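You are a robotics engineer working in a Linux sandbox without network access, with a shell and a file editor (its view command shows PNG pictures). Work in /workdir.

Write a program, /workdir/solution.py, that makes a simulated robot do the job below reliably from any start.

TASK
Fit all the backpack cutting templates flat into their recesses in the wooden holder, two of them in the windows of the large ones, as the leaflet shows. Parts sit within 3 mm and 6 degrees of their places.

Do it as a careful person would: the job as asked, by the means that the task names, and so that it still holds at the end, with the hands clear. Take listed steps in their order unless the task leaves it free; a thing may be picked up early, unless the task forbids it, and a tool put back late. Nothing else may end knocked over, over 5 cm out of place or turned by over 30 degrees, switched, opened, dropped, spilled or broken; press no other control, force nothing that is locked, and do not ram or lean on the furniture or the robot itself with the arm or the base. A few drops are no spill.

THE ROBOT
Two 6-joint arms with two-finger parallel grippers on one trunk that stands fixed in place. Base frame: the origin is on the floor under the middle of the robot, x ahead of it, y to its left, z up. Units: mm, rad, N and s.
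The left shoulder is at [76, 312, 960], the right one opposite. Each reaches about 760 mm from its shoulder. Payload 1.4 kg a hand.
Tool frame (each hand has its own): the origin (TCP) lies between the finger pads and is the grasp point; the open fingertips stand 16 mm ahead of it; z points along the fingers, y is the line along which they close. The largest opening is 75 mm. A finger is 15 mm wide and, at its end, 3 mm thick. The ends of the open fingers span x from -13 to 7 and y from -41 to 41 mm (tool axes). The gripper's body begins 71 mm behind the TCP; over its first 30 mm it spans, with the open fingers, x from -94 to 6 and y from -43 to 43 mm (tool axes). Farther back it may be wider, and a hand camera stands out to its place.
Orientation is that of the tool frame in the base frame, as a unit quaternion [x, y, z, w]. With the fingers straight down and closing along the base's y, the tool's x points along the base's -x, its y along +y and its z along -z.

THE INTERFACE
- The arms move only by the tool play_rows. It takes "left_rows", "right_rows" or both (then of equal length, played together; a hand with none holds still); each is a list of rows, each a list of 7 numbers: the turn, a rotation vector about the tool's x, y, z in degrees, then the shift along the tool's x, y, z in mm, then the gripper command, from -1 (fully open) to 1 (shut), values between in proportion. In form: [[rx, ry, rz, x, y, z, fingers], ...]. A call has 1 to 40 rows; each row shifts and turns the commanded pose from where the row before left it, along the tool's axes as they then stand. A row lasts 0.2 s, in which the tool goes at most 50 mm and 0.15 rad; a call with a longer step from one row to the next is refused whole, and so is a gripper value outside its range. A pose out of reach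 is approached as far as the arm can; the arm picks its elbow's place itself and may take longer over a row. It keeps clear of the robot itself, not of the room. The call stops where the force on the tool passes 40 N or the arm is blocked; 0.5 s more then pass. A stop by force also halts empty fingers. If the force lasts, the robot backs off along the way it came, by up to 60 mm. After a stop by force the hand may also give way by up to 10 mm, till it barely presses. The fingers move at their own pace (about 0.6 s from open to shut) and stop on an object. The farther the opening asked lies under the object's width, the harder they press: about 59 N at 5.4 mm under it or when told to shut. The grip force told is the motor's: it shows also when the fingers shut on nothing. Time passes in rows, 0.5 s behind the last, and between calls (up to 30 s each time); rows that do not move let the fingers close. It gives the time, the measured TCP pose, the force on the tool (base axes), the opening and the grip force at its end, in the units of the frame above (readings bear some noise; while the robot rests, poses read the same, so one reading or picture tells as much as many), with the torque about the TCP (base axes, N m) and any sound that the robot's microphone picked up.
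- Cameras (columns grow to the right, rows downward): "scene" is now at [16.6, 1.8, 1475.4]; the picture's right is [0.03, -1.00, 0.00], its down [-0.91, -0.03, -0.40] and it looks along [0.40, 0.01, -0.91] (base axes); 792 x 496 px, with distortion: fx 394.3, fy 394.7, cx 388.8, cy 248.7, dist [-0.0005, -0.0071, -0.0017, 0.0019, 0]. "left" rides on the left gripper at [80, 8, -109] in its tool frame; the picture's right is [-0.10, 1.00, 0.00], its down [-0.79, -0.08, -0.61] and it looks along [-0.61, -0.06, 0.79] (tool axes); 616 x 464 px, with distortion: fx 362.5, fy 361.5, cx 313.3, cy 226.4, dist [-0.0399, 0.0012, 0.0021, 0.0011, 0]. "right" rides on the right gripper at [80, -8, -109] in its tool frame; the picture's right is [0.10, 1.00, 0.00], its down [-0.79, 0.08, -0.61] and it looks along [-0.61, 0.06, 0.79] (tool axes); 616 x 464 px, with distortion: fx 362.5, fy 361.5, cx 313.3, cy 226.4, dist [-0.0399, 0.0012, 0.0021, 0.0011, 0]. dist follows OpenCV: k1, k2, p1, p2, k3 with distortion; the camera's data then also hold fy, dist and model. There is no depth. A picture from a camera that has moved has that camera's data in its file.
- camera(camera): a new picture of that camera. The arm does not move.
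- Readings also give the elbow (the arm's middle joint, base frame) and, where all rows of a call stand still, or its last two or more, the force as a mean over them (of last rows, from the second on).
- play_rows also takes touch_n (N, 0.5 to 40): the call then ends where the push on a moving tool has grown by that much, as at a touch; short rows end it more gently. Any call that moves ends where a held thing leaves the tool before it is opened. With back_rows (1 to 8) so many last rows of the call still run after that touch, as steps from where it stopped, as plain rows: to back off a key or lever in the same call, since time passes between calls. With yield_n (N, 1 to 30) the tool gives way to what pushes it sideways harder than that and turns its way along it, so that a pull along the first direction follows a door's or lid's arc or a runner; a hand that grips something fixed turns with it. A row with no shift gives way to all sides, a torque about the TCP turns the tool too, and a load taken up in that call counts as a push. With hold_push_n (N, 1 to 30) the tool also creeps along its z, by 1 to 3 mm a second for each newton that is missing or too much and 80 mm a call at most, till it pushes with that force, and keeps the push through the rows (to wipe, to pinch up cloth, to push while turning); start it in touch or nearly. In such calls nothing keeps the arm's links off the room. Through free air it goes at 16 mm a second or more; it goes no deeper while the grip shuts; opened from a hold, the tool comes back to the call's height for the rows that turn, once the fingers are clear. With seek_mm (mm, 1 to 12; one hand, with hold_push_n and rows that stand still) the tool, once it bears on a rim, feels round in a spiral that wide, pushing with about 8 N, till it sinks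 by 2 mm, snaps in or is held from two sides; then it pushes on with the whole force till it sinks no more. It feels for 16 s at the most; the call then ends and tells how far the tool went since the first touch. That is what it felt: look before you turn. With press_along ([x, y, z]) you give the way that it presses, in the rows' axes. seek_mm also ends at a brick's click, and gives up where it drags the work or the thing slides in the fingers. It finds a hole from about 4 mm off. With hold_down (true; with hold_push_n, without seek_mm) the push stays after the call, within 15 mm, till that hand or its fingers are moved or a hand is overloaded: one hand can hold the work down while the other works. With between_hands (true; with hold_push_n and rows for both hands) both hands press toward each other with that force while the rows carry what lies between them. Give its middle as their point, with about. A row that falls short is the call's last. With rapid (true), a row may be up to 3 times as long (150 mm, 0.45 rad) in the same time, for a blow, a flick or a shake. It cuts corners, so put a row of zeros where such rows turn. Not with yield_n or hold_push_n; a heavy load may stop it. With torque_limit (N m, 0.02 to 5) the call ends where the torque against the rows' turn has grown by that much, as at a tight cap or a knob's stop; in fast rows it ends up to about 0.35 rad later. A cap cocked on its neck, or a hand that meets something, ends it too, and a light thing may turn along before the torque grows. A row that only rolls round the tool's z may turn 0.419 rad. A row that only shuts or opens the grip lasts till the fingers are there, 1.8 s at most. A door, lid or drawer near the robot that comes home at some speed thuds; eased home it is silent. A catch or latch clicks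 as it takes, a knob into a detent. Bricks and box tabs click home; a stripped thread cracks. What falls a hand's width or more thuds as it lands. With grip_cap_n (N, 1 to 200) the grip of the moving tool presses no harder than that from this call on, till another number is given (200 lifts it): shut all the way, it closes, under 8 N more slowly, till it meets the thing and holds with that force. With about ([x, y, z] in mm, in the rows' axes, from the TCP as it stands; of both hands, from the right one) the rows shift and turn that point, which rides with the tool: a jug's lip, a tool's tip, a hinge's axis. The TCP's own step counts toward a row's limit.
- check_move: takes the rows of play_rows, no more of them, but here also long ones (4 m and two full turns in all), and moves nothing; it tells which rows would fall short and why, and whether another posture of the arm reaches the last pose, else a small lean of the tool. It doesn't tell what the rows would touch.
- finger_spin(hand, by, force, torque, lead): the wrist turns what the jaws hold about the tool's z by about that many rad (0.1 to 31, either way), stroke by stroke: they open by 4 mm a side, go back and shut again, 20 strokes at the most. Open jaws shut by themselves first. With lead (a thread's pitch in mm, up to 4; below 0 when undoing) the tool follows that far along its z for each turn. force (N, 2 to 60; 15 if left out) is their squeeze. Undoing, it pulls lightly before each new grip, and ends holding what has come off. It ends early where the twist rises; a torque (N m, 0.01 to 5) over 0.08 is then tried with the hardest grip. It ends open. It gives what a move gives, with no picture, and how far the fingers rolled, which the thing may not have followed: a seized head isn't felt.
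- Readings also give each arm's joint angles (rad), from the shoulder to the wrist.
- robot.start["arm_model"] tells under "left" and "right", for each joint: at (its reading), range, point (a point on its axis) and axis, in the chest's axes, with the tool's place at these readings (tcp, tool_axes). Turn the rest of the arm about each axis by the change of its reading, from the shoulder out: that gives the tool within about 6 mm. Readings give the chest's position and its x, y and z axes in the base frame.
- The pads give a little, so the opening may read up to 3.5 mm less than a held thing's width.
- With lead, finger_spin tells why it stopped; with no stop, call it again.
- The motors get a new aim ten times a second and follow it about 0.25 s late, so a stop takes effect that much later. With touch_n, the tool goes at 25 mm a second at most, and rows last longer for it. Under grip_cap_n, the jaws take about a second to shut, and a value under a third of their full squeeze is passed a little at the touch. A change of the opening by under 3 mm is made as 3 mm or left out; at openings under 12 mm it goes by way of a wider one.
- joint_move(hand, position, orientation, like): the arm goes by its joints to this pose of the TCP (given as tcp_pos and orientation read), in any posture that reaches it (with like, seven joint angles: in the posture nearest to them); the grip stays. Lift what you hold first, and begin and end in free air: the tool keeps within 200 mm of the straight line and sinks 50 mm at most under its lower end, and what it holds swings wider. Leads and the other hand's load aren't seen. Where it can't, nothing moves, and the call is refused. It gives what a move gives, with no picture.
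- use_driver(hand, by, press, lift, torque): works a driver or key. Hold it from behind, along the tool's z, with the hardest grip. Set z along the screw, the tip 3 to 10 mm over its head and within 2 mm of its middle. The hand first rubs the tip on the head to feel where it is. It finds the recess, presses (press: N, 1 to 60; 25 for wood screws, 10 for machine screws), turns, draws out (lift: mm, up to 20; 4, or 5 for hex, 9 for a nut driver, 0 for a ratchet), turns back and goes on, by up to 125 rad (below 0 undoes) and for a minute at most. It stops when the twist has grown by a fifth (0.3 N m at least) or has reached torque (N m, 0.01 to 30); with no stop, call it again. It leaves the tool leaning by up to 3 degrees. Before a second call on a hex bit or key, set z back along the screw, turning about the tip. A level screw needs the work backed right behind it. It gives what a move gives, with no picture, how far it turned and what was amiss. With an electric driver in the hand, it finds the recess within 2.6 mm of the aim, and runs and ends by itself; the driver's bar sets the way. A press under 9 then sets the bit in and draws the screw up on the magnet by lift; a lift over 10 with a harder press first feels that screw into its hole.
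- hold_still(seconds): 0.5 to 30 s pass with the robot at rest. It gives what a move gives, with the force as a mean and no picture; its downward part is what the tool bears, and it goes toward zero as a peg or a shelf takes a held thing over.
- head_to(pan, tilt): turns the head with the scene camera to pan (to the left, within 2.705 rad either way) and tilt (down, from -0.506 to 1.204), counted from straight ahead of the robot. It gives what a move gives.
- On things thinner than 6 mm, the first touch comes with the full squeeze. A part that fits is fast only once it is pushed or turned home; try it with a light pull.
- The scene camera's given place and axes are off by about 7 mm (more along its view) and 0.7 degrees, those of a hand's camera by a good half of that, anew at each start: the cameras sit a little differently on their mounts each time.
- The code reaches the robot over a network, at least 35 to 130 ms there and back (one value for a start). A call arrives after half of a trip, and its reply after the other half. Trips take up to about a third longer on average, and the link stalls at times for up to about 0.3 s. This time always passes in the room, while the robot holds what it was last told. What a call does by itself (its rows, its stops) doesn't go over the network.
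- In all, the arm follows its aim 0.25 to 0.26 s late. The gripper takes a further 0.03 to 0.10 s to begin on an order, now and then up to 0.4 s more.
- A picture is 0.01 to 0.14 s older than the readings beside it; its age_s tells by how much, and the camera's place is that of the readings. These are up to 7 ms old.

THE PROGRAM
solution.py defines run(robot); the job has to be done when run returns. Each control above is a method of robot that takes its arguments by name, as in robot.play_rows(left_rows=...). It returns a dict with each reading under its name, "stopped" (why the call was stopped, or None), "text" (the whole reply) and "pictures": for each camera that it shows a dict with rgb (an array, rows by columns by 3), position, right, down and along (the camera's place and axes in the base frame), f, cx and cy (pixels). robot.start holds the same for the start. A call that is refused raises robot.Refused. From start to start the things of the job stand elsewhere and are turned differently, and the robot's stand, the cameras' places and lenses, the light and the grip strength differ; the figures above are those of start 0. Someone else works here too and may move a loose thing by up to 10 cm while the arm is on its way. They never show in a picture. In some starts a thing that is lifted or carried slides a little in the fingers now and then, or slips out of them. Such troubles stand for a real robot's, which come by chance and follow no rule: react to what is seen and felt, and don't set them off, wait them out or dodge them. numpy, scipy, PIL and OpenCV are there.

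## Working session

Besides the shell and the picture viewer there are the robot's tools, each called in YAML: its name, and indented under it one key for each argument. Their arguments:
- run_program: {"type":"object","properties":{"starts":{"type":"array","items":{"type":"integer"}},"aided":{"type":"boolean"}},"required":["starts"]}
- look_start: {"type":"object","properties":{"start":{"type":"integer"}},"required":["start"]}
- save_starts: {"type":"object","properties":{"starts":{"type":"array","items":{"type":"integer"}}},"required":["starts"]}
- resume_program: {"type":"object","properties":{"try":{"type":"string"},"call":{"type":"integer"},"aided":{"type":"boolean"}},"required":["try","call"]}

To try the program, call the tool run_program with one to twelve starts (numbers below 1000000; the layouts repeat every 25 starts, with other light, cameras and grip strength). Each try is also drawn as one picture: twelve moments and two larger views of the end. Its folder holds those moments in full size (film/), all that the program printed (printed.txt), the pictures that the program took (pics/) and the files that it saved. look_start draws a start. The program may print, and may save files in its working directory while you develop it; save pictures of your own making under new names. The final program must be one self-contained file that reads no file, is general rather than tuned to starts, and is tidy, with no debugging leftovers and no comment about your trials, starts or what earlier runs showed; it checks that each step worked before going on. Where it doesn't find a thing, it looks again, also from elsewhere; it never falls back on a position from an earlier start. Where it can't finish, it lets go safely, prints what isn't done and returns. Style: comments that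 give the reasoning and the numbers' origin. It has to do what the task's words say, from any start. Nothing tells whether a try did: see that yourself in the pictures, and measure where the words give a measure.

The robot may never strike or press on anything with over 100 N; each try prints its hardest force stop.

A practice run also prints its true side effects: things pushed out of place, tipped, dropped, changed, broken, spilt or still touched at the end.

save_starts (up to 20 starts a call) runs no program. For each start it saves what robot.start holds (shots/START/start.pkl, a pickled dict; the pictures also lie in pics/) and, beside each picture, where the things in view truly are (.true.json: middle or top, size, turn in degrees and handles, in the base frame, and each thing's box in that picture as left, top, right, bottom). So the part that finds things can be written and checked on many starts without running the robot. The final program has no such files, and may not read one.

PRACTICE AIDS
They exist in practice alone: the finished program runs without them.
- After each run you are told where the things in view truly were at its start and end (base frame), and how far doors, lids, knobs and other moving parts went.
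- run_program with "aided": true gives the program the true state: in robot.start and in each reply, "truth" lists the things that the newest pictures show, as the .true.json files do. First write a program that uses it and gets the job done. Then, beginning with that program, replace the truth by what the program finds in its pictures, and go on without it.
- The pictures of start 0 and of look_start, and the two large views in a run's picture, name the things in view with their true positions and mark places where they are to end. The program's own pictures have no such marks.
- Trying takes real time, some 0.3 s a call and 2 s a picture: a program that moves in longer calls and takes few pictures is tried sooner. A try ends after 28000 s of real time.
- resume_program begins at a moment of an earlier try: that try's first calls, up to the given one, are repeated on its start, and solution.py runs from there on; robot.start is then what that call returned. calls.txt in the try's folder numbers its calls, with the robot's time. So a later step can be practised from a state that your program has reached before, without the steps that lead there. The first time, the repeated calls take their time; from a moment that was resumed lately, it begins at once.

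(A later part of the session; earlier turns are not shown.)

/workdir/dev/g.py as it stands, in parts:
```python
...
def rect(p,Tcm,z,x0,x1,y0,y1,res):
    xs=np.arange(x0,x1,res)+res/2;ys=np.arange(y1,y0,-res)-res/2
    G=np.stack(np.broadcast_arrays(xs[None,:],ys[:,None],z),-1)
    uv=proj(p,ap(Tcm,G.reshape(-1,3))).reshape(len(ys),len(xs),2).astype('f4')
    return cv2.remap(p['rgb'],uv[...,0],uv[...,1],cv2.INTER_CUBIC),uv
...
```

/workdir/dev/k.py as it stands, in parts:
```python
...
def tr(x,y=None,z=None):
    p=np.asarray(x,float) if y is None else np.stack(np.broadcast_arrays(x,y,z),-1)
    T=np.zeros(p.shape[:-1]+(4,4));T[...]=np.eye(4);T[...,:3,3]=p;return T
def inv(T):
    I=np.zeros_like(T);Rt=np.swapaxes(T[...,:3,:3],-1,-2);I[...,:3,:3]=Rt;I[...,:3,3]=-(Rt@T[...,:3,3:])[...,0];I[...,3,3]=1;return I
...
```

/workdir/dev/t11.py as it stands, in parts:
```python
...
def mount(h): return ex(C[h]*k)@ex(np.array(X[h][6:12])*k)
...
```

View /workdir/v/a.png

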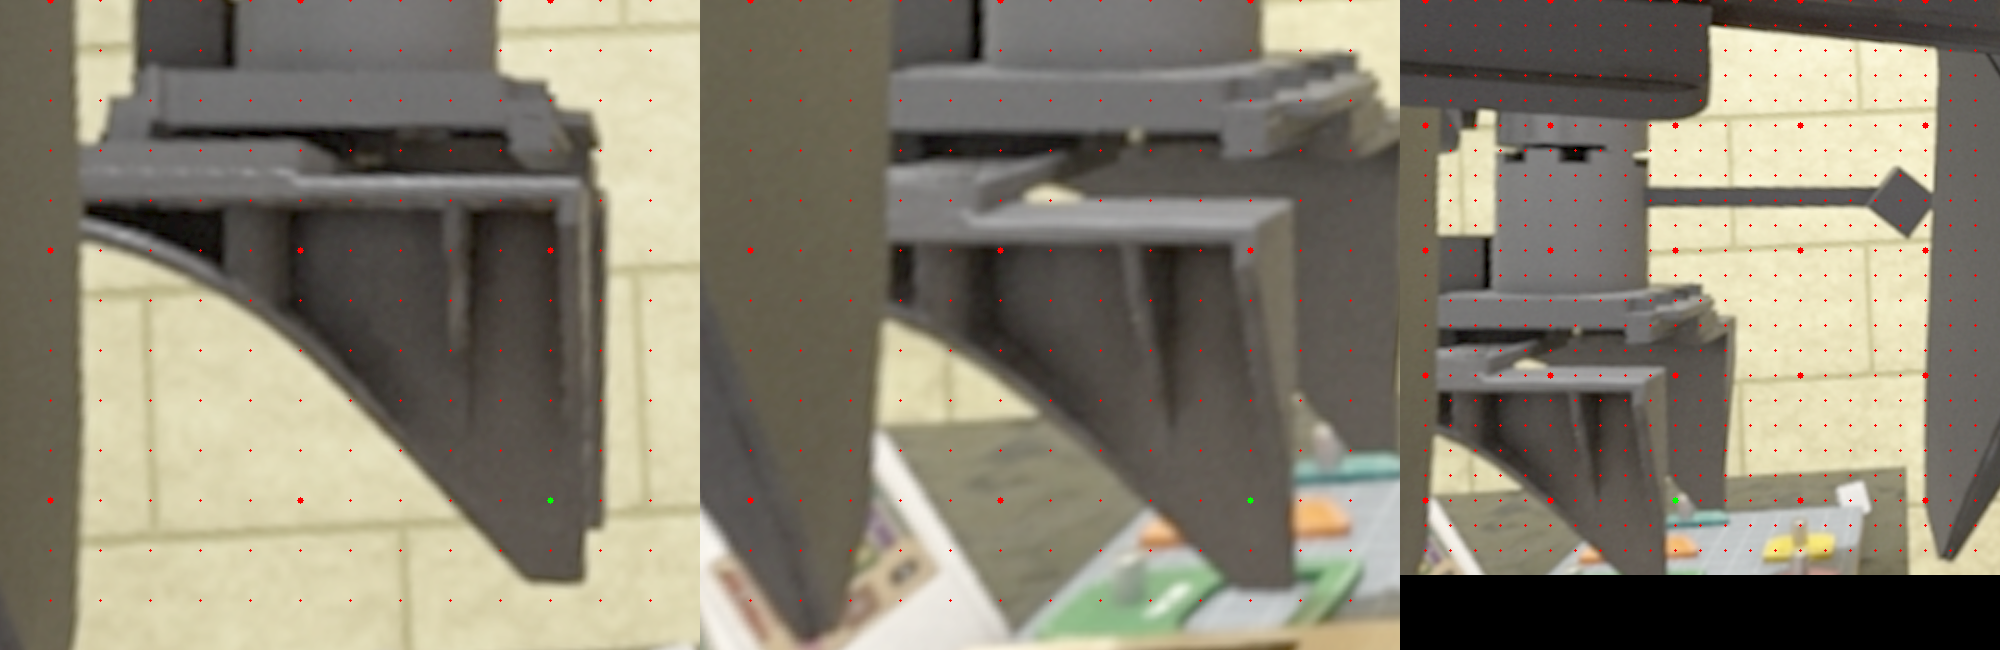

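```bash
cd /workdir; cat > dev/t12.py <<'E'
from f import *
import io,contextlib
with contextlib.redirect_stdout(io.StringIO()): from t11 import mount
pics=[e for e in pickle.load(open('runs/005_start10/log.pkl','rb')) if e['kind']=='pic']
out=[]
for i in (43,51,8,3):
    e=pics[i];h=e['c'];A=np.eye(4);A[:3,:3]=np.array([[0,1,0],[0,0,-1],[-1,0,0]]).T;T=inv(mount(h))@tr(6.8,0,0)@A
    x0,x1,z0,z1,res=-75,75,-90,25,.16
    im,_=rect(e['p'],T,0,x0,x1,-z1,-z0,res);im=(255*(im/255.)**.55).astype('u1')
    for x in range(-70,x1,10):
        for z in range(z0,z1,10): cv2.circle(im,(int((x-x0)/res),int((z-z0)/res)),3 if x%50==0 and z%50==0 else 1,(255,0,0) if x or z else (0,255,0),-1)
    out.append(im[:,:,::-1]);print(e['r'][h+'_width'])
cv2.imwrite('v/a.png',np.vstack([np.hstack(out[:2]),np.hstack(out[2:])]))
E
python3 dev/t12.py
```

```text
74.5
75.0
0.0
0.0
```

View /workdir/v/a.png

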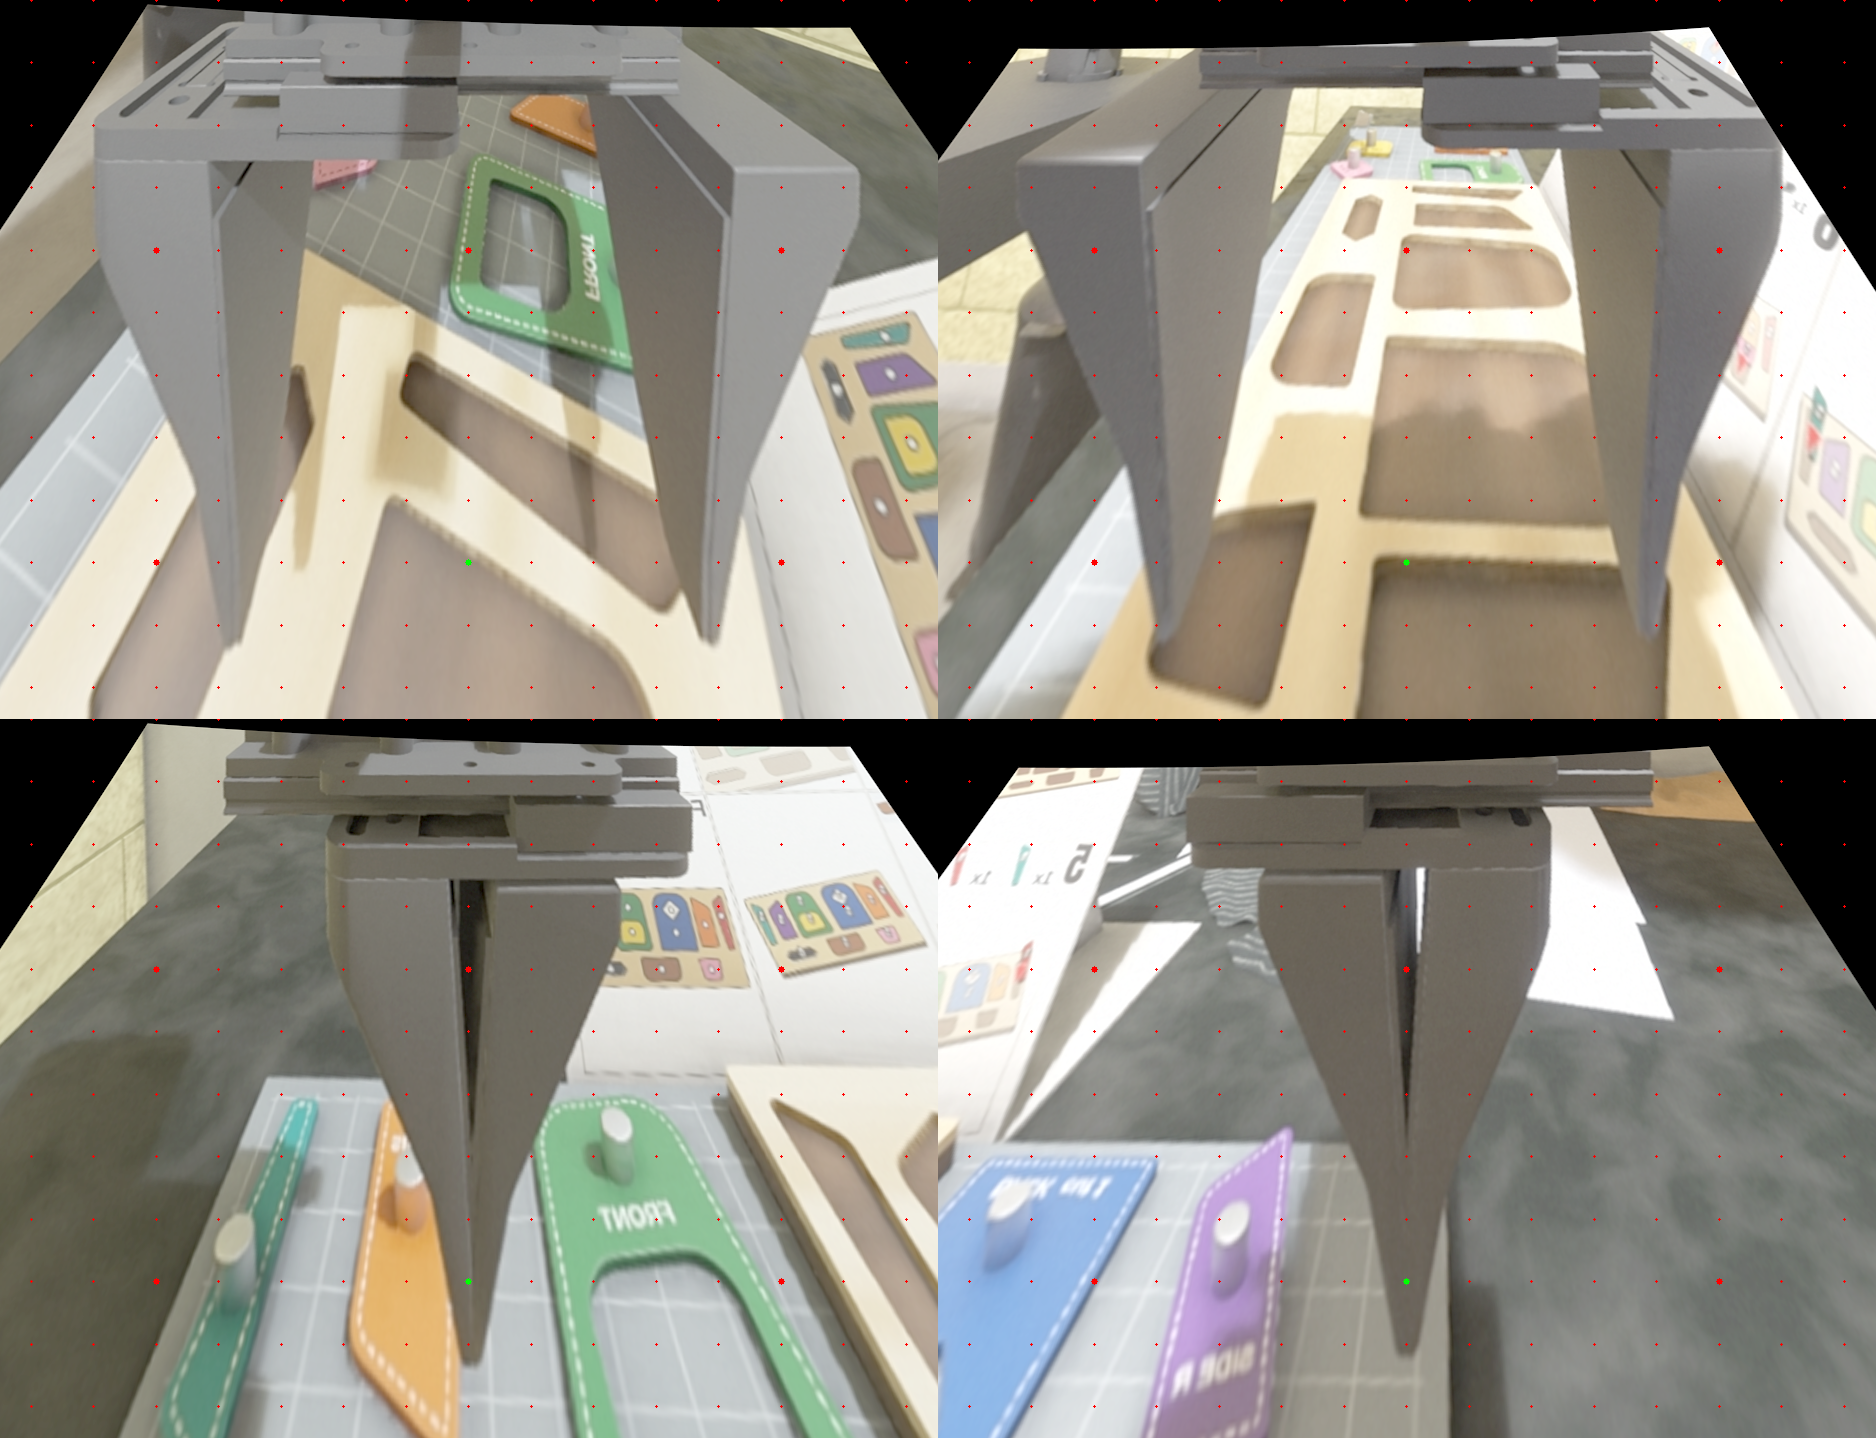

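```bash
cd /workdir; ls; ls dev runs; cat dev/k.py; cat dev/xb.py; cat dev/g.py
```

```text
all_truth.txt
dev
pics
runs
shots
solution.py
start0
v
dev:
crop.py
dump.py
e2.py
e3.py
f.py
g.py
hb.py
k.py
kin0.py
mont.py
t1.py
t10.py
t11.py
t12.py
t2.py
t3.py
t4.py
t5.py
t6.py
t7.py
t8.py
t9.py
xb.py

runs:
002_start1
004_start0
005_start10
006_start10
007_start10
008_start10
import numpy as np, pickle, time, cv2
from scipy.spatial.transform import Rotation as Ro
np.set_printoptions(precision=2,suppress=True,linewidth=170)
SIDE={'left':1.0,'right':-1.0}
QLO=np.array([-2.583,-1.536,0.035,-1.536,0.035,-2.059]);QHI=np.array([3.019,2.059,3.054,1.536,3.107,2.059])
def rot(ax,a):
    a=np.asarray(a,float);T=np.zeros(a.shape+(4,4));c,s=np.cos(a),np.sin(a)
    i,j=(ax+1)%3,(ax+2)%3
    T[...,ax,ax]=1;T[...,3,3]=1;T[...,i,i]=c;T[...,j,j]=c;T[...,i,j]=-s;T[...,j,i]=s
    return T
def tr(x,y=None,z=None):
    p=np.asarray(x,float) if y is None else np.stack(np.broadcast_arrays(x,y,z),-1)
    T=np.zeros(p.shape[:-1]+(4,4));T[...]=np.eye(4);T[...,:3,3]=p;return T
def inv(T):
    I=np.zeros_like(T);Rt=np.swapaxes(T[...,:3,:3],-1,-2);I[...,:3,:3]=Rt;I[...,:3,3]=-(Rt@T[...,:3,3:])[...,0];I[...,3,3]=1;return I
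def fk(h,q):
    s=SIDE[h];q=np.asarray(q,float);H=np.pi/2
    return (tr(60,300*s,960)@rot(2,-s*q[...,0])@tr(20,0,0)@rot(1,q[...,1])@tr(0,0,264)@rot(1,q[...,2]-H)@tr(245,0,60)@rot(1,q[...,3]-H)
        @tr(0,0,-74)@rot(0,s*(q[...,4]-H))@rot(2,s*q[...,5])@tr(-44,0,-166.35)@rot(1,np.pi))
def ik(h,T):
    s=SIDE[h];x,z=T[...,:3,0],T[...,:3,2]
    W=T[...,:3,3]-44*x-166.35*z-[60,300*s,960]
    az=np.arctan2(W[...,1],W[...,0])
    L=(rot(2,-az)@T@rot(1,np.pi))[...,:3,:3]
    pitch=np.arctan2(L[...,0,2],L[...,2,2]);side=-np.arcsin(np.clip(L[...,1,2],-1,1));roll=np.arctan2(L[...,1,0],L[...,1,1])
    r=np.hypot(W[...,0],W[...,1])-20+74*np.sin(pitch);v=W[...,2]+74*np.cos(pitch)
    d=np.hypot(r,v);F=np.hypot(245,60)
    e=np.arccos(np.clip((d*d-264**2-F*F)/(2*264*F),-1,1))
    q2=np.arctan2(r,v)-np.arctan2(F*np.sin(e),264+F*np.cos(e));q3=e+np.arctan2(60,245)
    return np.stack([-s*az,q2,q3,pitch+np.pi-q2-q3,s*side+np.pi/2,s*roll],-1),d
def ok(h,T,m=0.05):
    q,d=ik(h,T);return (d<510)&(q>QLO+m).all(-1)&(q<QHI-m).all(-1)
def tool(p,yaw,tilt=0,side=0):
    return tr(p)@rot(2,np.radians(yaw))@rot(0,np.radians(side))@rot(1,np.pi-np.radians(tilt))
def pose(r,h):
    T=tr(r[h+'_tcp_pos']);T[:3,:3]=Ro.from_quat(r[h+'_orientation']).as_matrix();return T
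def joints(r,h): return np.delete(np.array(r[h+'_joint angles']),2)
def camT(p):
    T=tr(p['position']);R=np.stack([p['right'],p['down'],p['along']],1);u,_,vt=np.linalg.svd(R);T[:3,:3]=u@vt;return T
def ap(T,P): return np.asarray(P)@np.swapaxes(T[...,:3,:3],-1,-2)+T[...,None,:3,3]
def proj(p,Pc):
    x,y=Pc[...,0]/Pc[...,2],Pc[...,1]/Pc[...,2];k1,k2,p1,p2,k3=p['dist'];r2=x*x+y*y;g=1+r2*(k1+r2*(k2+r2*k3))
    return np.stack([p['f']*(x*g+2*p1*x*y+p2*(r2+2*x*x))+p['cx'],p['fy']*(y*g+p1*(r2+2*y*y)+2*p2*x*y)+p['cy']],-1)
def ex(v):
    T=tr(v[:3]);T[:3,:3]=Ro.from_rotvec(v[3:]).as_matrix();return T
def lg(T): return np.r_[T[:3,3],Ro.from_matrix(T[:3,:3]).as_rotvec()]
def lgd(T):
    v=lg(T);v[3:]*=180/np.pi;return v

class X:
    def __init__(s,robot):
        s.r=robot;s.last=robot.start;s.cmd={h:pose(robot.start,h) for h in SIDE};s.g={h:-1 for h in SIDE};s.log=[];s.t0=time.time()
    def note(s,tag,h,r):
        s.last=r;s.log.append(dict(kind='move',tag=tag,h=h,cmd=s.cmd[h].copy(),r={k:v for k,v in r.items() if k!='pictures'}))
    def jm(s,h,T,tag=''):
        try: r=s.r.joint_move(hand=h,position=T[:3,3].tolist(),orientation=Ro.from_matrix(T[:3,:3]).as_quat().tolist())
        except s.r.Refused as e: print('refused',tag,e);return False
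        s.cmd[h]=T.copy();s.note(tag,h,r);return True
    def go(s,h,T,tag='',v=30,g=None,still=1,**kw):
        if g is not None: s.g[h]=g
        A=s.cmd[h];qa,qb=ik(h,A)[0],ik(h,T)[0];n=int(max(1,np.ceil(np.linalg.norm(A[:3,3]-T[:3,3])/v),np.ceil(abs(qa-qb).max()/0.07),np.ceil(np.linalg.norm(lg(inv(A)@T)[3:])/0.1)))
        rows=[];P=A
        for i in range(n):
            Q=fk(h,qa+(qb-qa)*(i+1)/n);Q[:3,3]=A[:3,3]+(T[:3,3]-A[:3,3])*(i+1)/n;e=lgd(inv(P)@Q);rows.append([*e[3:],*e[:3],s.g[h]]);P=Q
        rows+=[[0,0,0,0,0,0,s.g[h]]]*still
        for i in range(0,len(rows),40): r=s.r.play_rows(**{h+'_rows':[[float(x) for x in w] for w in rows[i:i+40]]},**kw)
        s.cmd[h]=T.copy();s.note(tag,h,r)
        if r['stopped']: print('stopped',tag,r['stopped'])
        return r
    def pic(s,c,tag=''):
        r=s.r.camera(camera=c);s.log.append(dict(kind='pic',tag=tag,c=c,p=r['pictures'][c],truth=r.get('truth'),r={k:v for k,v in s.last.items() if k!='pictures'},cmd={k:v.copy() for k,v in s.cmd.items()}))
        return r['pictures'][c]
    def save(s): pickle.dump(s.log,open('log.pkl','wb'));print('real',time.time()-s.t0)
from k import *
def outline(V,step=2.0,counts=None):
    """V: rows (x,y,r) counter-clockwise. returns points, outward normals, counts"""
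    V=np.asarray(V,float);P,r=V[:,:2],V[:,2]
    d=np.roll(P,-1,0)-P;d/=np.linalg.norm(d,axis=1)[:,None];a1=np.arctan2(-d[:,0],d[:,1]);a0=np.roll(a1,1);turn=(a1-a0)%(2*np.pi)
    t=r*np.tan(turn/2);A=P+d*t[:,None];B=np.roll(P,-1,0)-d*np.roll(t,-1)[:,None];C=A-r[:,None]*np.c_[np.cos(a1),np.sin(a1)]
    pts=[];ns=[];cs=[]
    for i in range(len(P)):
        n=counts[2*i] if counts else max(1,int(round(r[i]*turn[i]/step)));a=a0[i]+turn[i]*(np.arange(n)+.5)/n;N=np.c_[np.cos(a),np.sin(a)];pts.append(C[i]+r[i]*N);ns.append(N);cs.append(n)
        n=counts[2*i+1] if counts else max(1,int(round(np.linalg.norm(B[i]-A[i])/step)));s=(np.arange(n)+.5)/n;pts.append(A[i]+s[:,None]*(B[i]-A[i]));ns.append(np.tile([np.cos(a1[i]),np.sin(a1[i])],(n,1)));cs.append(n)
    return np.vstack(pts),np.vstack(ns),cs
def samp(img,uv):
    sh=uv.shape[:-1];u=uv.reshape(-1,2).astype('f4');n=len(u);m=-n%1024
    u=np.vstack([u,np.zeros((m,2),'f4')]).reshape(-1,1024,2)
    o=cv2.remap(img,u,None,cv2.INTER_LINEAR,borderMode=cv2.BORDER_CONSTANT)
    return o.reshape((-1,)+img.shape[2:])[:n].reshape(sh+img.shape[2:])
def normals(p,T,P,N):
    uv=proj(p,ap(T,P));t=proj(p,ap(T,P+0.2*np.c_[-N[:,1],N[:,0],N[:,2]*0]))-uv;t/=np.linalg.norm(t,axis=-1,keepdims=True)
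    n=np.stack([t[...,1],-t[...,0]],-1);s=np.sign(((proj(p,ap(T,P+0.2*N))-uv)*n).sum(-1));return uv,n*s[...,None],t
def rect(p,Tcm,z,x0,x1,y0,y1,res):
    xs=np.arange(x0,x1,res)+res/2;ys=np.arange(y1,y0,-res)-res/2
    G=np.stack(np.broadcast_arrays(xs[None,:],ys[:,None],z),-1)
    uv=proj(p,ap(Tcm,G.reshape(-1,3))).reshape(len(ys),len(xs),2).astype('f4')
    return cv2.remap(p['rgb'],uv[...,0],uv[...,1],cv2.INTER_CUBIC),uv
def mir(V): return [(-x,y,r) for x,y,r in V][::-1]
def sh(V,dx,dy): return [(x+dx,y+dy,r) for x,y,r in V]
LS=[(-166,-24.5,4),(-151.5,-24.5,4),(-142.8,59,4),(-166,76,3)]
LG=[(-133.8,-19.5,4),(-97.2,-19.5,4),(-97.2,71.5,3),(-133.8,49.5,8)]
REC=dict(ls=LS,lg=LG,back=[(-88,-26,4),(-9,-26,4),(-9,78.5,27),(-88,78.5,27)],front=[(8,-26,9),(87,-26,9),(78,78.5,19),(17,78.5,19)],rg=mir(LG),rs=mir(LS),
 side=[(-123,-75,8),(-88.5,-75,8),(-83,-40,3),(-128.5,-40,3)],floor=[(-40,-76.5,14),(39,-76.5,14),(39,-37.5,4),(-40,-37.5,4)],
 handle=[(83,-68.5,3),(136,-68.5,3),(146,-57,3),(136,-45.5,3),(83,-45.5,3),(73,-57,3)],outer=[(-176,-88,6),(176,-88,6),(176,88,6),(-176,88,6)])
```

```bash
cd /workdir; cat dev/f.py; cat dev/hb.py; cat dev/t8.py; cat dev/mont.py dev/crop.py dev/dump.py; cat dev/e3.py
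```

```text
from g import *
STEP,ANY,LIGHT,DARK=0,1,2,3
class View:
    def __init__(s,p,free=None):
        s.p=p;s.im=np.log(cv2.GaussianBlur(p['rgb'].astype('f4'),(0,0),0.6)+30)
        s.free=np.ones(s.im.shape[:2],'f4') if free is None else free
def exb(v):
    T=tr(v[...,:3]);T[...,:3,:3]=Ro.from_rotvec(v[...,3:]).as_matrix();return T
def lgb(T): return np.concatenate([T[...,:3,3],Ro.from_matrix(T[...,:3,:3]).as_rotvec()],-1)
def look(v,T,F,R):
    P,D,kind,w=F(inv(T)[:,:3,3])
    Pc=ap(T,P);good=(Pc[...,2]>20)&(np.abs(Pc[...,:2]).max(-1)<1.3*Pc[...,2]);Pc[~good]=(0,0,100)
    uv=proj(v.p,Pc);t=proj(v.p,Pc+0.1*D@np.swapaxes(T[:,:3,:3],1,2))-uv;t/=np.linalg.norm(t,axis=-1,keepdims=True)+1e-9
    n=np.stack([-t[...,1],t[...,0]],-1)
    w=w*good*(samp(v.free,uv+2*n)>.99)*(samp(v.free,uv-2*n)>.99)
    s=np.arange(-R-3,R+4.);xy=uv[...,None,:]+n[...,None,:]*s[:,None];pr=samp(v.im,xy);L=pr.mean(-1)
    r=np.zeros(L.shape[:2]+(len(s)-4,),'f4')
    k=kind==STEP;r[:,k]=L[:,k,3:-1]-L[:,k,1:-3]
    k=kind==ANY;r[:,k]=np.sqrt(((pr[:,k,3:-1]-pr[:,k,1:-3])**2).mean(-1))
    for kk,sg in((LIGHT,1),(DARK,-1)):
        k=kind==kk;a=sg*(L[:,k,2:-2]-L[:,k,:-4]);b=sg*(L[:,k,2:-2]-L[:,k,4:]);r[:,k]=np.clip((a+b)/2,None,3*np.maximum(np.minimum(a,b),0)+0.03)
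    s=s[2:-2];c=r[...,1:-1];peak=(c>=r[...,:-2])&(c>r[...,2:])&(samp(v.free,xy[...,3:-3,:])>.99)
    q=np.clip(c,0,None)*peak;q=q/(q+0.06)*np.exp(-0.5*(s[1:-1]/R)**2);i=q.argmax(-1)[...,None]
    a,b,c=[np.take_along_axis(r,i+k,-1)[...,0] for k in range(3)]
    d=s[1+i[...,0]]+np.clip(0.5*(a-c)/np.minimum(a-2*b+c,-1e-6),-.5,.5);st=np.clip((b-0.012)/0.04,0,1)*(q.max(-1)>0)
    g=np.concatenate([n,-(n*Pc[...,:2]).sum(-1,keepdims=True)/Pc[...,2:]],-1)*v.p['f']/Pc[...,2:];g=g@T[:,:3,:3]
    J=np.concatenate([g,np.cross(P,g)],-1)
    return dict(d=d,st=st,w=w,J=J,uv=uv,n=n,kind=kind,P=np.broadcast_to(P,Pc.shape))
def fit(v,T,F,Rs,sig,T0=None):
    T0=T if T0 is None else T0;I=np.diag(1/np.square(sig))
    for R in Rs:
        m=look(v,T,F,R);J,d=m['J'],m['d'];x=np.zeros((len(T),6));off=lgb(inv(T0)@T);sc=0.25*R
        for it in range(4):
            W=m['w']*m['st']/(1+((d-(J@x[...,None])[...,0])/sc)**2)**2/sc**2*0.5;A=np.swapaxes(J*W[...,None],1,2)
            x=np.linalg.solve(A@J+I,A@d[...,None]-(off@I)[...,None])[...,0]
        T=T@exb(x)
    m=look(v,T,F,2);hit=m['w']*m['st']*np.exp(-0.5*(m['d']/0.7)**2)
    return T,hit.sum(1)/(m['w'].sum(1)+5),m
def z3(P,z): return np.c_[P,np.full(len(P),z)]
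def tang(N): return np.c_[-N[:,1],N[:,0],np.zeros(len(N))]
def boardF(step=10):
    P=[];D=[];K=[]
    for x in range(-390,391,20):
        for y in np.arange(-95,96,step): P.append((x,y,0));D.append((0,1,0));K.append(LIGHT)
    for y in range(-100,101,20):
        for x in np.arange(-385,386,step): P.append((x,y,0));D.append((1,0,0));K.append(LIGHT)
    p,n,_=outline([(-400,-110,.1),(400,-110,.1),(400,110,.1),(-400,110,.1)],2.5)
    P=np.vstack([P,z3(p,0)]);D=np.vstack([D,tang(n)]);K=np.r_[K,[ANY]*len(p)]
    k=~((abs(P[:,0])<190)&(P[:,1]>-85));return P[k],D[k],K[k]
def draw(v,m,b=0,sc=2):
    im=cv2.resize(v.p['rgb'],None,fx=sc,fy=sc,interpolation=cv2.INTER_CUBIC)
    for uv,w,st,d in zip(m['uv'][b],m['w'][b],m['st'][b],m['d'][b]):
        if w>0: cv2.circle(im,tuple(((uv+.5)*sc*16-8).astype(int)),16,(0,255,0) if st>.5 and abs(d)<1 else (255,0,0),-1,cv2.LINE_AA,4)
    return im[::-1,::-1,::-1].copy()
from g import *
from scipy.optimize import least_squares
import itertools
log=pickle.load(open('runs/005_start10/log.pkl','rb'))
pics=[e for e in log if e['kind']=='pic']
TH=tr(432,-90,786)@rot(2,-np.pi/2)
# crude finger masks from median image
masks={}
for c in SIDE:
    ims=[e['p']['rgb'].max(2) for e in pics if e['c']==c and e['tag'] in('holder','part')]
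    m=np.zeros(ims[0].shape,'u1')
    if c=='right': polys=[[(55,100),(210,285),(228,270),(228,65),(320,65),(320,110),(425,125),(397,275),(405,302),(560,175),(605,105),(530,0),(130,0)]]
    else: polys=[[(-5,105),(60,175),(195,298),(208,280),(180,100),(290,90),(290,45),(385,45),(383,280),(400,282),(572,90),(490,0),(40,0)]]
    for q in polys: cv2.fillPoly(m,[np.array(q)],1)
    masks[c]=1-cv2.dilate(m,np.ones((9,9),'u1'))[::-1,::-1].astype('f4')
    masks[c][:3]=0;masks[c][-3:]=0;masks[c][:,:3]=0;masks[c][:,-3:]=0
def model(R,step=2,counts=None):
    Ps=[];Ns=[];ids=[];cs={}
    for i,(k,V) in enumerate(R.items()):
        P,N,c=outline(V,step,counts and counts[k]);cs[k]=c
        if k=='outer': N=-N
        Ps.append(P);Ns.append(N);ids+= [i]*len(P)
    z=lambda A:np.c_[np.vstack(A),np.zeros(len(ids))]
    return z(Ps),z(Ns),np.array(ids),cs
def measure(e,T,P,N,ids,R):
    p=e['p'];uv,n,t=normals(p,T,P,N);s=np.arange(-R-1,R+1.01,0.5)
    if 'L' not in e: e['L']=cv2.GaussianBlur(p['rgb'].astype('f4'),(0,0),0.5)
    pr=sum(samp(e['L'],uv[:,None]+n[:,None]*s[:,None]+k*t[:,None]) for k in(-1,0,1))/3
    lum=pr.mean(-1);g=(lum[:,2:]-lum[:,:-2])
    o=ids==9;g[o]=np.linalg.norm(pr[o,2:]-pr[o,:-2],axis=-1)/1.7
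    s=s[1:-1];w=g*np.exp(-0.5*(s/(0.8*R))**2);i=np.clip(w.argmax(1),1,len(s)-2);a=np.arange(len(i))
    for _ in range(2): i=np.clip(i+(g[a,i+1]>g[a,i])*1-(g[a,i-1]>g[a,i])*1,1,len(s)-2)
    g0,g1,g2=g[a,i-1],g[a,i],g[a,i+1];d=s[i]+0.5*np.clip(0.5*(g0-g2)/np.minimum(g0-2*g1+g2,-1e-6),-1,1)
    vis=(samp(masks[e['c']],uv+n*R)>.9)&(samp(masks[e['c']],uv-n*R)>.9)&(ap(T,P)[:,2]>30)&(np.abs(ap(T,P)[:,:2]).max(1)<1.2*ap(T,P)[:,2])
    w=vis*np.clip((g1-3)/10,0,1)
    return uv+n*d[:,None],n,w,d,vis
def fitpose(e,T,P,N,ids,Rs):
    for R in Rs:
        q,n,w,d,vis=measure(e,T,P,N,ids,R)
        f=lambda v:((proj(e['p'],ap(ex(v)@T,P))-q)*n).sum(1)
        r=f(np.zeros(6));J=np.stack([(f(np.eye(6)[i]*1e-4)-r)/1e-4 for i in range(6)],1);v=np.zeros(6)
        for it in range(5):
            W=w/(1+((r+J@v)/(R*0.2))**2);v=-np.linalg.solve(J.T@(J*W[:,None])+np.diag([1e-2]*3+[100]*3),J.T@(W*r))
        T=ex(v)@T
    q,n,w,d,vis=measure(e,T,P,N,ids,2)
    return T,(w*(abs(d)<1.2)).sum()/max(vis.sum(),50)
if __name__=='__main__':
    P,N,ids,cs=model(REC,4)
    use=[e for e in pics if e['tag'] in('holder','step')]+[pics[11],pics[22]]
    for e in use:
        T0=inv(camT(e['p']))@TH
        c=[fitpose(e,ex(np.r_[0,0,0,np.radians([a,b,0])])@T0,P,N,ids,[16,16,12,8,5,3]) for a,b in itertools.product([-4,0,4],repeat=2)]
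        e['T'],sc=max(c,key=lambda x:x[1]);print(e['c'],round(sc,2),lgd(inv(camT(e['p']))@TH@inv(e['T'])))
    R={k:np.array(v,float) for k,v in REC.items()}
    for rnd in range(3):
        P,N,ids,cs=model(R,1.5)
        for e in use: e['T'],_=fitpose(e,e['T'],P,N,ids,[3,2,2]);e['m']=measure(e,e['T'],P,N,ids,2)
        keys=list(R);sizes=np.cumsum([0]+[R[k].size for k in keys])
        def unpack(x):
            D={k:x[sizes[i]:sizes[i+1]].reshape(-1,3).copy() for i,k in enumerate(keys)};D['outer'][:,:2]=R['outer'][:,:2];return D
        x0=np.concatenate([R[k].ravel() for k in keys]+[np.zeros(6*len(use))])
        def res(x):
            P,_,_,_=model(unpack(x),1.5,cs);o=[]
            for j,e in enumerate(use):
                q,n,w,d,vis=e['m'];v=x[sizes[-1]+6*j:][:6]*[1,1,1,.01,.01,.01];k=w>0.3
                o.append(((proj(e['p'],ap(ex(v)@e['T'],P[k]))-q[k])*n[k]).sum(1)*w[k])
            return np.concatenate(o+[(x-x0)*0.05])
        s=least_squares(res,x0,loss='cauchy',f_scale=0.4,max_nfev=6);R=unpack(s.x)
        for j,e in enumerate(use): e['T']=ex(s.x[sizes[-1]+6*j:][:6]*[1,1,1,.01,.01,.01])@e['T']
        print('med',np.median(abs(s.fun)))
    for k in R: print(k,R[k].round(2).tolist())
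    pickle.dump((R,[{k:v for k,v in e.items() if k not in 'Lm'} for e in use]),open('v/holder.pkl','wb'))
from g import *
from scipy.optimize import least_squares
R,use=pickle.load(open('v/holder.pkl','rb'));grid=pickle.load(open('v/grid.pkl','rb'))
TH=tr(432,-90,786)@rot(2,-np.pi/2);TB=tr(418,-90,768)@rot(2,-np.pi/2)
for e in use: e['W']=TH@inv(e['T'])
for e in grid: e['W']=TB@inv(e['T'])
del grid[14],grid[6]
k=np.array([1,1,1,.01745,.01745,.01745])
for h in SIDE:
    U=[e for e in use+grid if e['c']==h]
    Tg=[camT(e['p']) for e in U];Tt=np.array([e['W'] for e in U]);q=np.array([joints(e['r'],h) for e in U])
    C=ex(np.mean([lg(inv(fk(h,a))@b) for a,b in zip(q,Tg)],0));B=tr(60,300*SIDE[h],960)
    def model(x):
        a=q[:,1];b=a+q[:,2];c=b+q[:,3]
        dq=x[:6]+x[18:24]*(q-[0,.5,1.5,1,1.57,0])
        dq[:,1]+=x[24]*(np.sin(a)-.5)+x[25]*(np.sin(b-.24)-.9);dq[:,2]+=x[26]*(np.sin(b-.24)-.9)
        return B@ex(x[12:18]*k)@inv(B)@fk(h,q+np.radians(dq))@C@ex(x[6:12]*k)
    def err(x): return np.array([lgd(a) for a in inv(model(x))@Tt])
    for name,sig in [('off',[4]*6+[4]*3+[.4]*3+[1e-3]*15),('base',[4]*6+[4]*3+[.4]*3+[10]*3+[2]*3+[1e-3]*9),('gain',[4]*6+[4]*3+[.4]*3+[1e-3]*6+[2]*6+[1e-3]*3),('sag',[4]*6+[4]*3+[.4]*3+[1e-3]*12+[3]*3),('all',[4]*6+[4]*3+[.4]*3+[10]*3+[2]*3+[2]*9)]:
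        s=least_squares(lambda x:np.r_[(err(x)/[1,1,1,.2,.2,.2]).ravel(),x/sig],np.zeros(27),x_scale=sig)
        print(h,name,err(s.x).std(0),'\n  ',s.x[np.array(sig)>.01])
import sys,cv2,numpy as np,os
out=sys.argv[1]; cols=int(sys.argv[2]); sc=float(sys.argv[3]); fs=sys.argv[4:]
ims=[]
for f in fs:
    im=cv2.imread(f)
    if 'scene' not in f and 'film' not in f and not os.environ.get('NOROT'): im=im[::-1,::-1].copy()
    im=cv2.resize(im,None,fx=sc,fy=sc,interpolation=cv2.INTER_CUBIC if sc>1 else cv2.INTER_AREA)
    cv2.putText(im,os.path.basename(f)[:-4],(5,im.shape[0]-8),0,0.5,(0,0,255),1)
    ims.append(im)
H=max(i.shape[0] for i in ims);W=max(i.shape[1] for i in ims)
ims=[np.pad(i,((0,H-i.shape[0]),(0,W-i.shape[1]),(0,0))) for i in ims]
while len(ims)%cols: ims.append(np.zeros_like(ims[0]))
cv2.imwrite(out,np.vstack([np.hstack(ims[i:i+cols]) for i in range(0,len(ims),cols)]))
import sys,cv2,numpy as np
out=sys.argv[1];sc=float(sys.argv[2]);a=sys.argv[3:];ims=[]
for i in range(0,len(a),5):
    im=cv2.imread(a[i])
    if 'scene' not in a[i] and 'film' not in a[i]: im=im[::-1,::-1]
    x0,y0,x1,y1=map(int,a[i+1:i+5]);ims.append(cv2.resize(im[y0:y1,x0:x1],None,fx=sc,fy=sc,interpolation=cv2.INTER_CUBIC))
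H=max(i.shape[0] for i in ims)
cv2.imwrite(out,np.hstack([np.pad(i,((0,H-i.shape[0]),(0,0),(0,0))) for i in ims]))
import sys,pickle,cv2,os,shutil
log=pickle.load(open(sys.argv[1]+'/log.pkl','rb'));d=sys.argv[2];shutil.rmtree(d,ignore_errors=True);os.makedirs(d)
for i,e in enumerate([e for e in log if e['kind']=='pic']): cv2.imwrite(f"{d}/{i:02d}_{e['c']}_{e['tag']}.png",e['p']['rgb'][:,:,::-1])

def run(robot):
    x=X(robot)
    x.jm('right',tool([380,-300,900],0));x.jm('left',tool([380,300,900],0))
    x.go('left',tool([400,130,920],-70,25));x.pic('left','cal')
    for z in (860,):
      for yaw in (0,-60,90,150):
        T=tr(400,-110,z)@rot(2,np.radians(yaw))@tr(-44,0,0)@rot(1,np.pi);print(ok('right',T))
        if not ok('right',T): continue
        x.go('right',T,g=-1 if yaw in(90,) else 0.68,still=3);x.pic('left',f'y{yaw}');x.pic('scene',f'y{yaw}');x.pic('right',f'y{yaw}')
    x.go('right',tr(400,-110,900)@tr(-44,0,0)@rot(1,np.pi));
    for T in [tool([360,120,900],-85,45),tool([300,120,960],-75,35),tool([440,130,960],-85,35)]:
        print(ok('left',T))
        if ok('left',T): x.go('left',T,still=2);x.pic('left','side')
    x.save()
```

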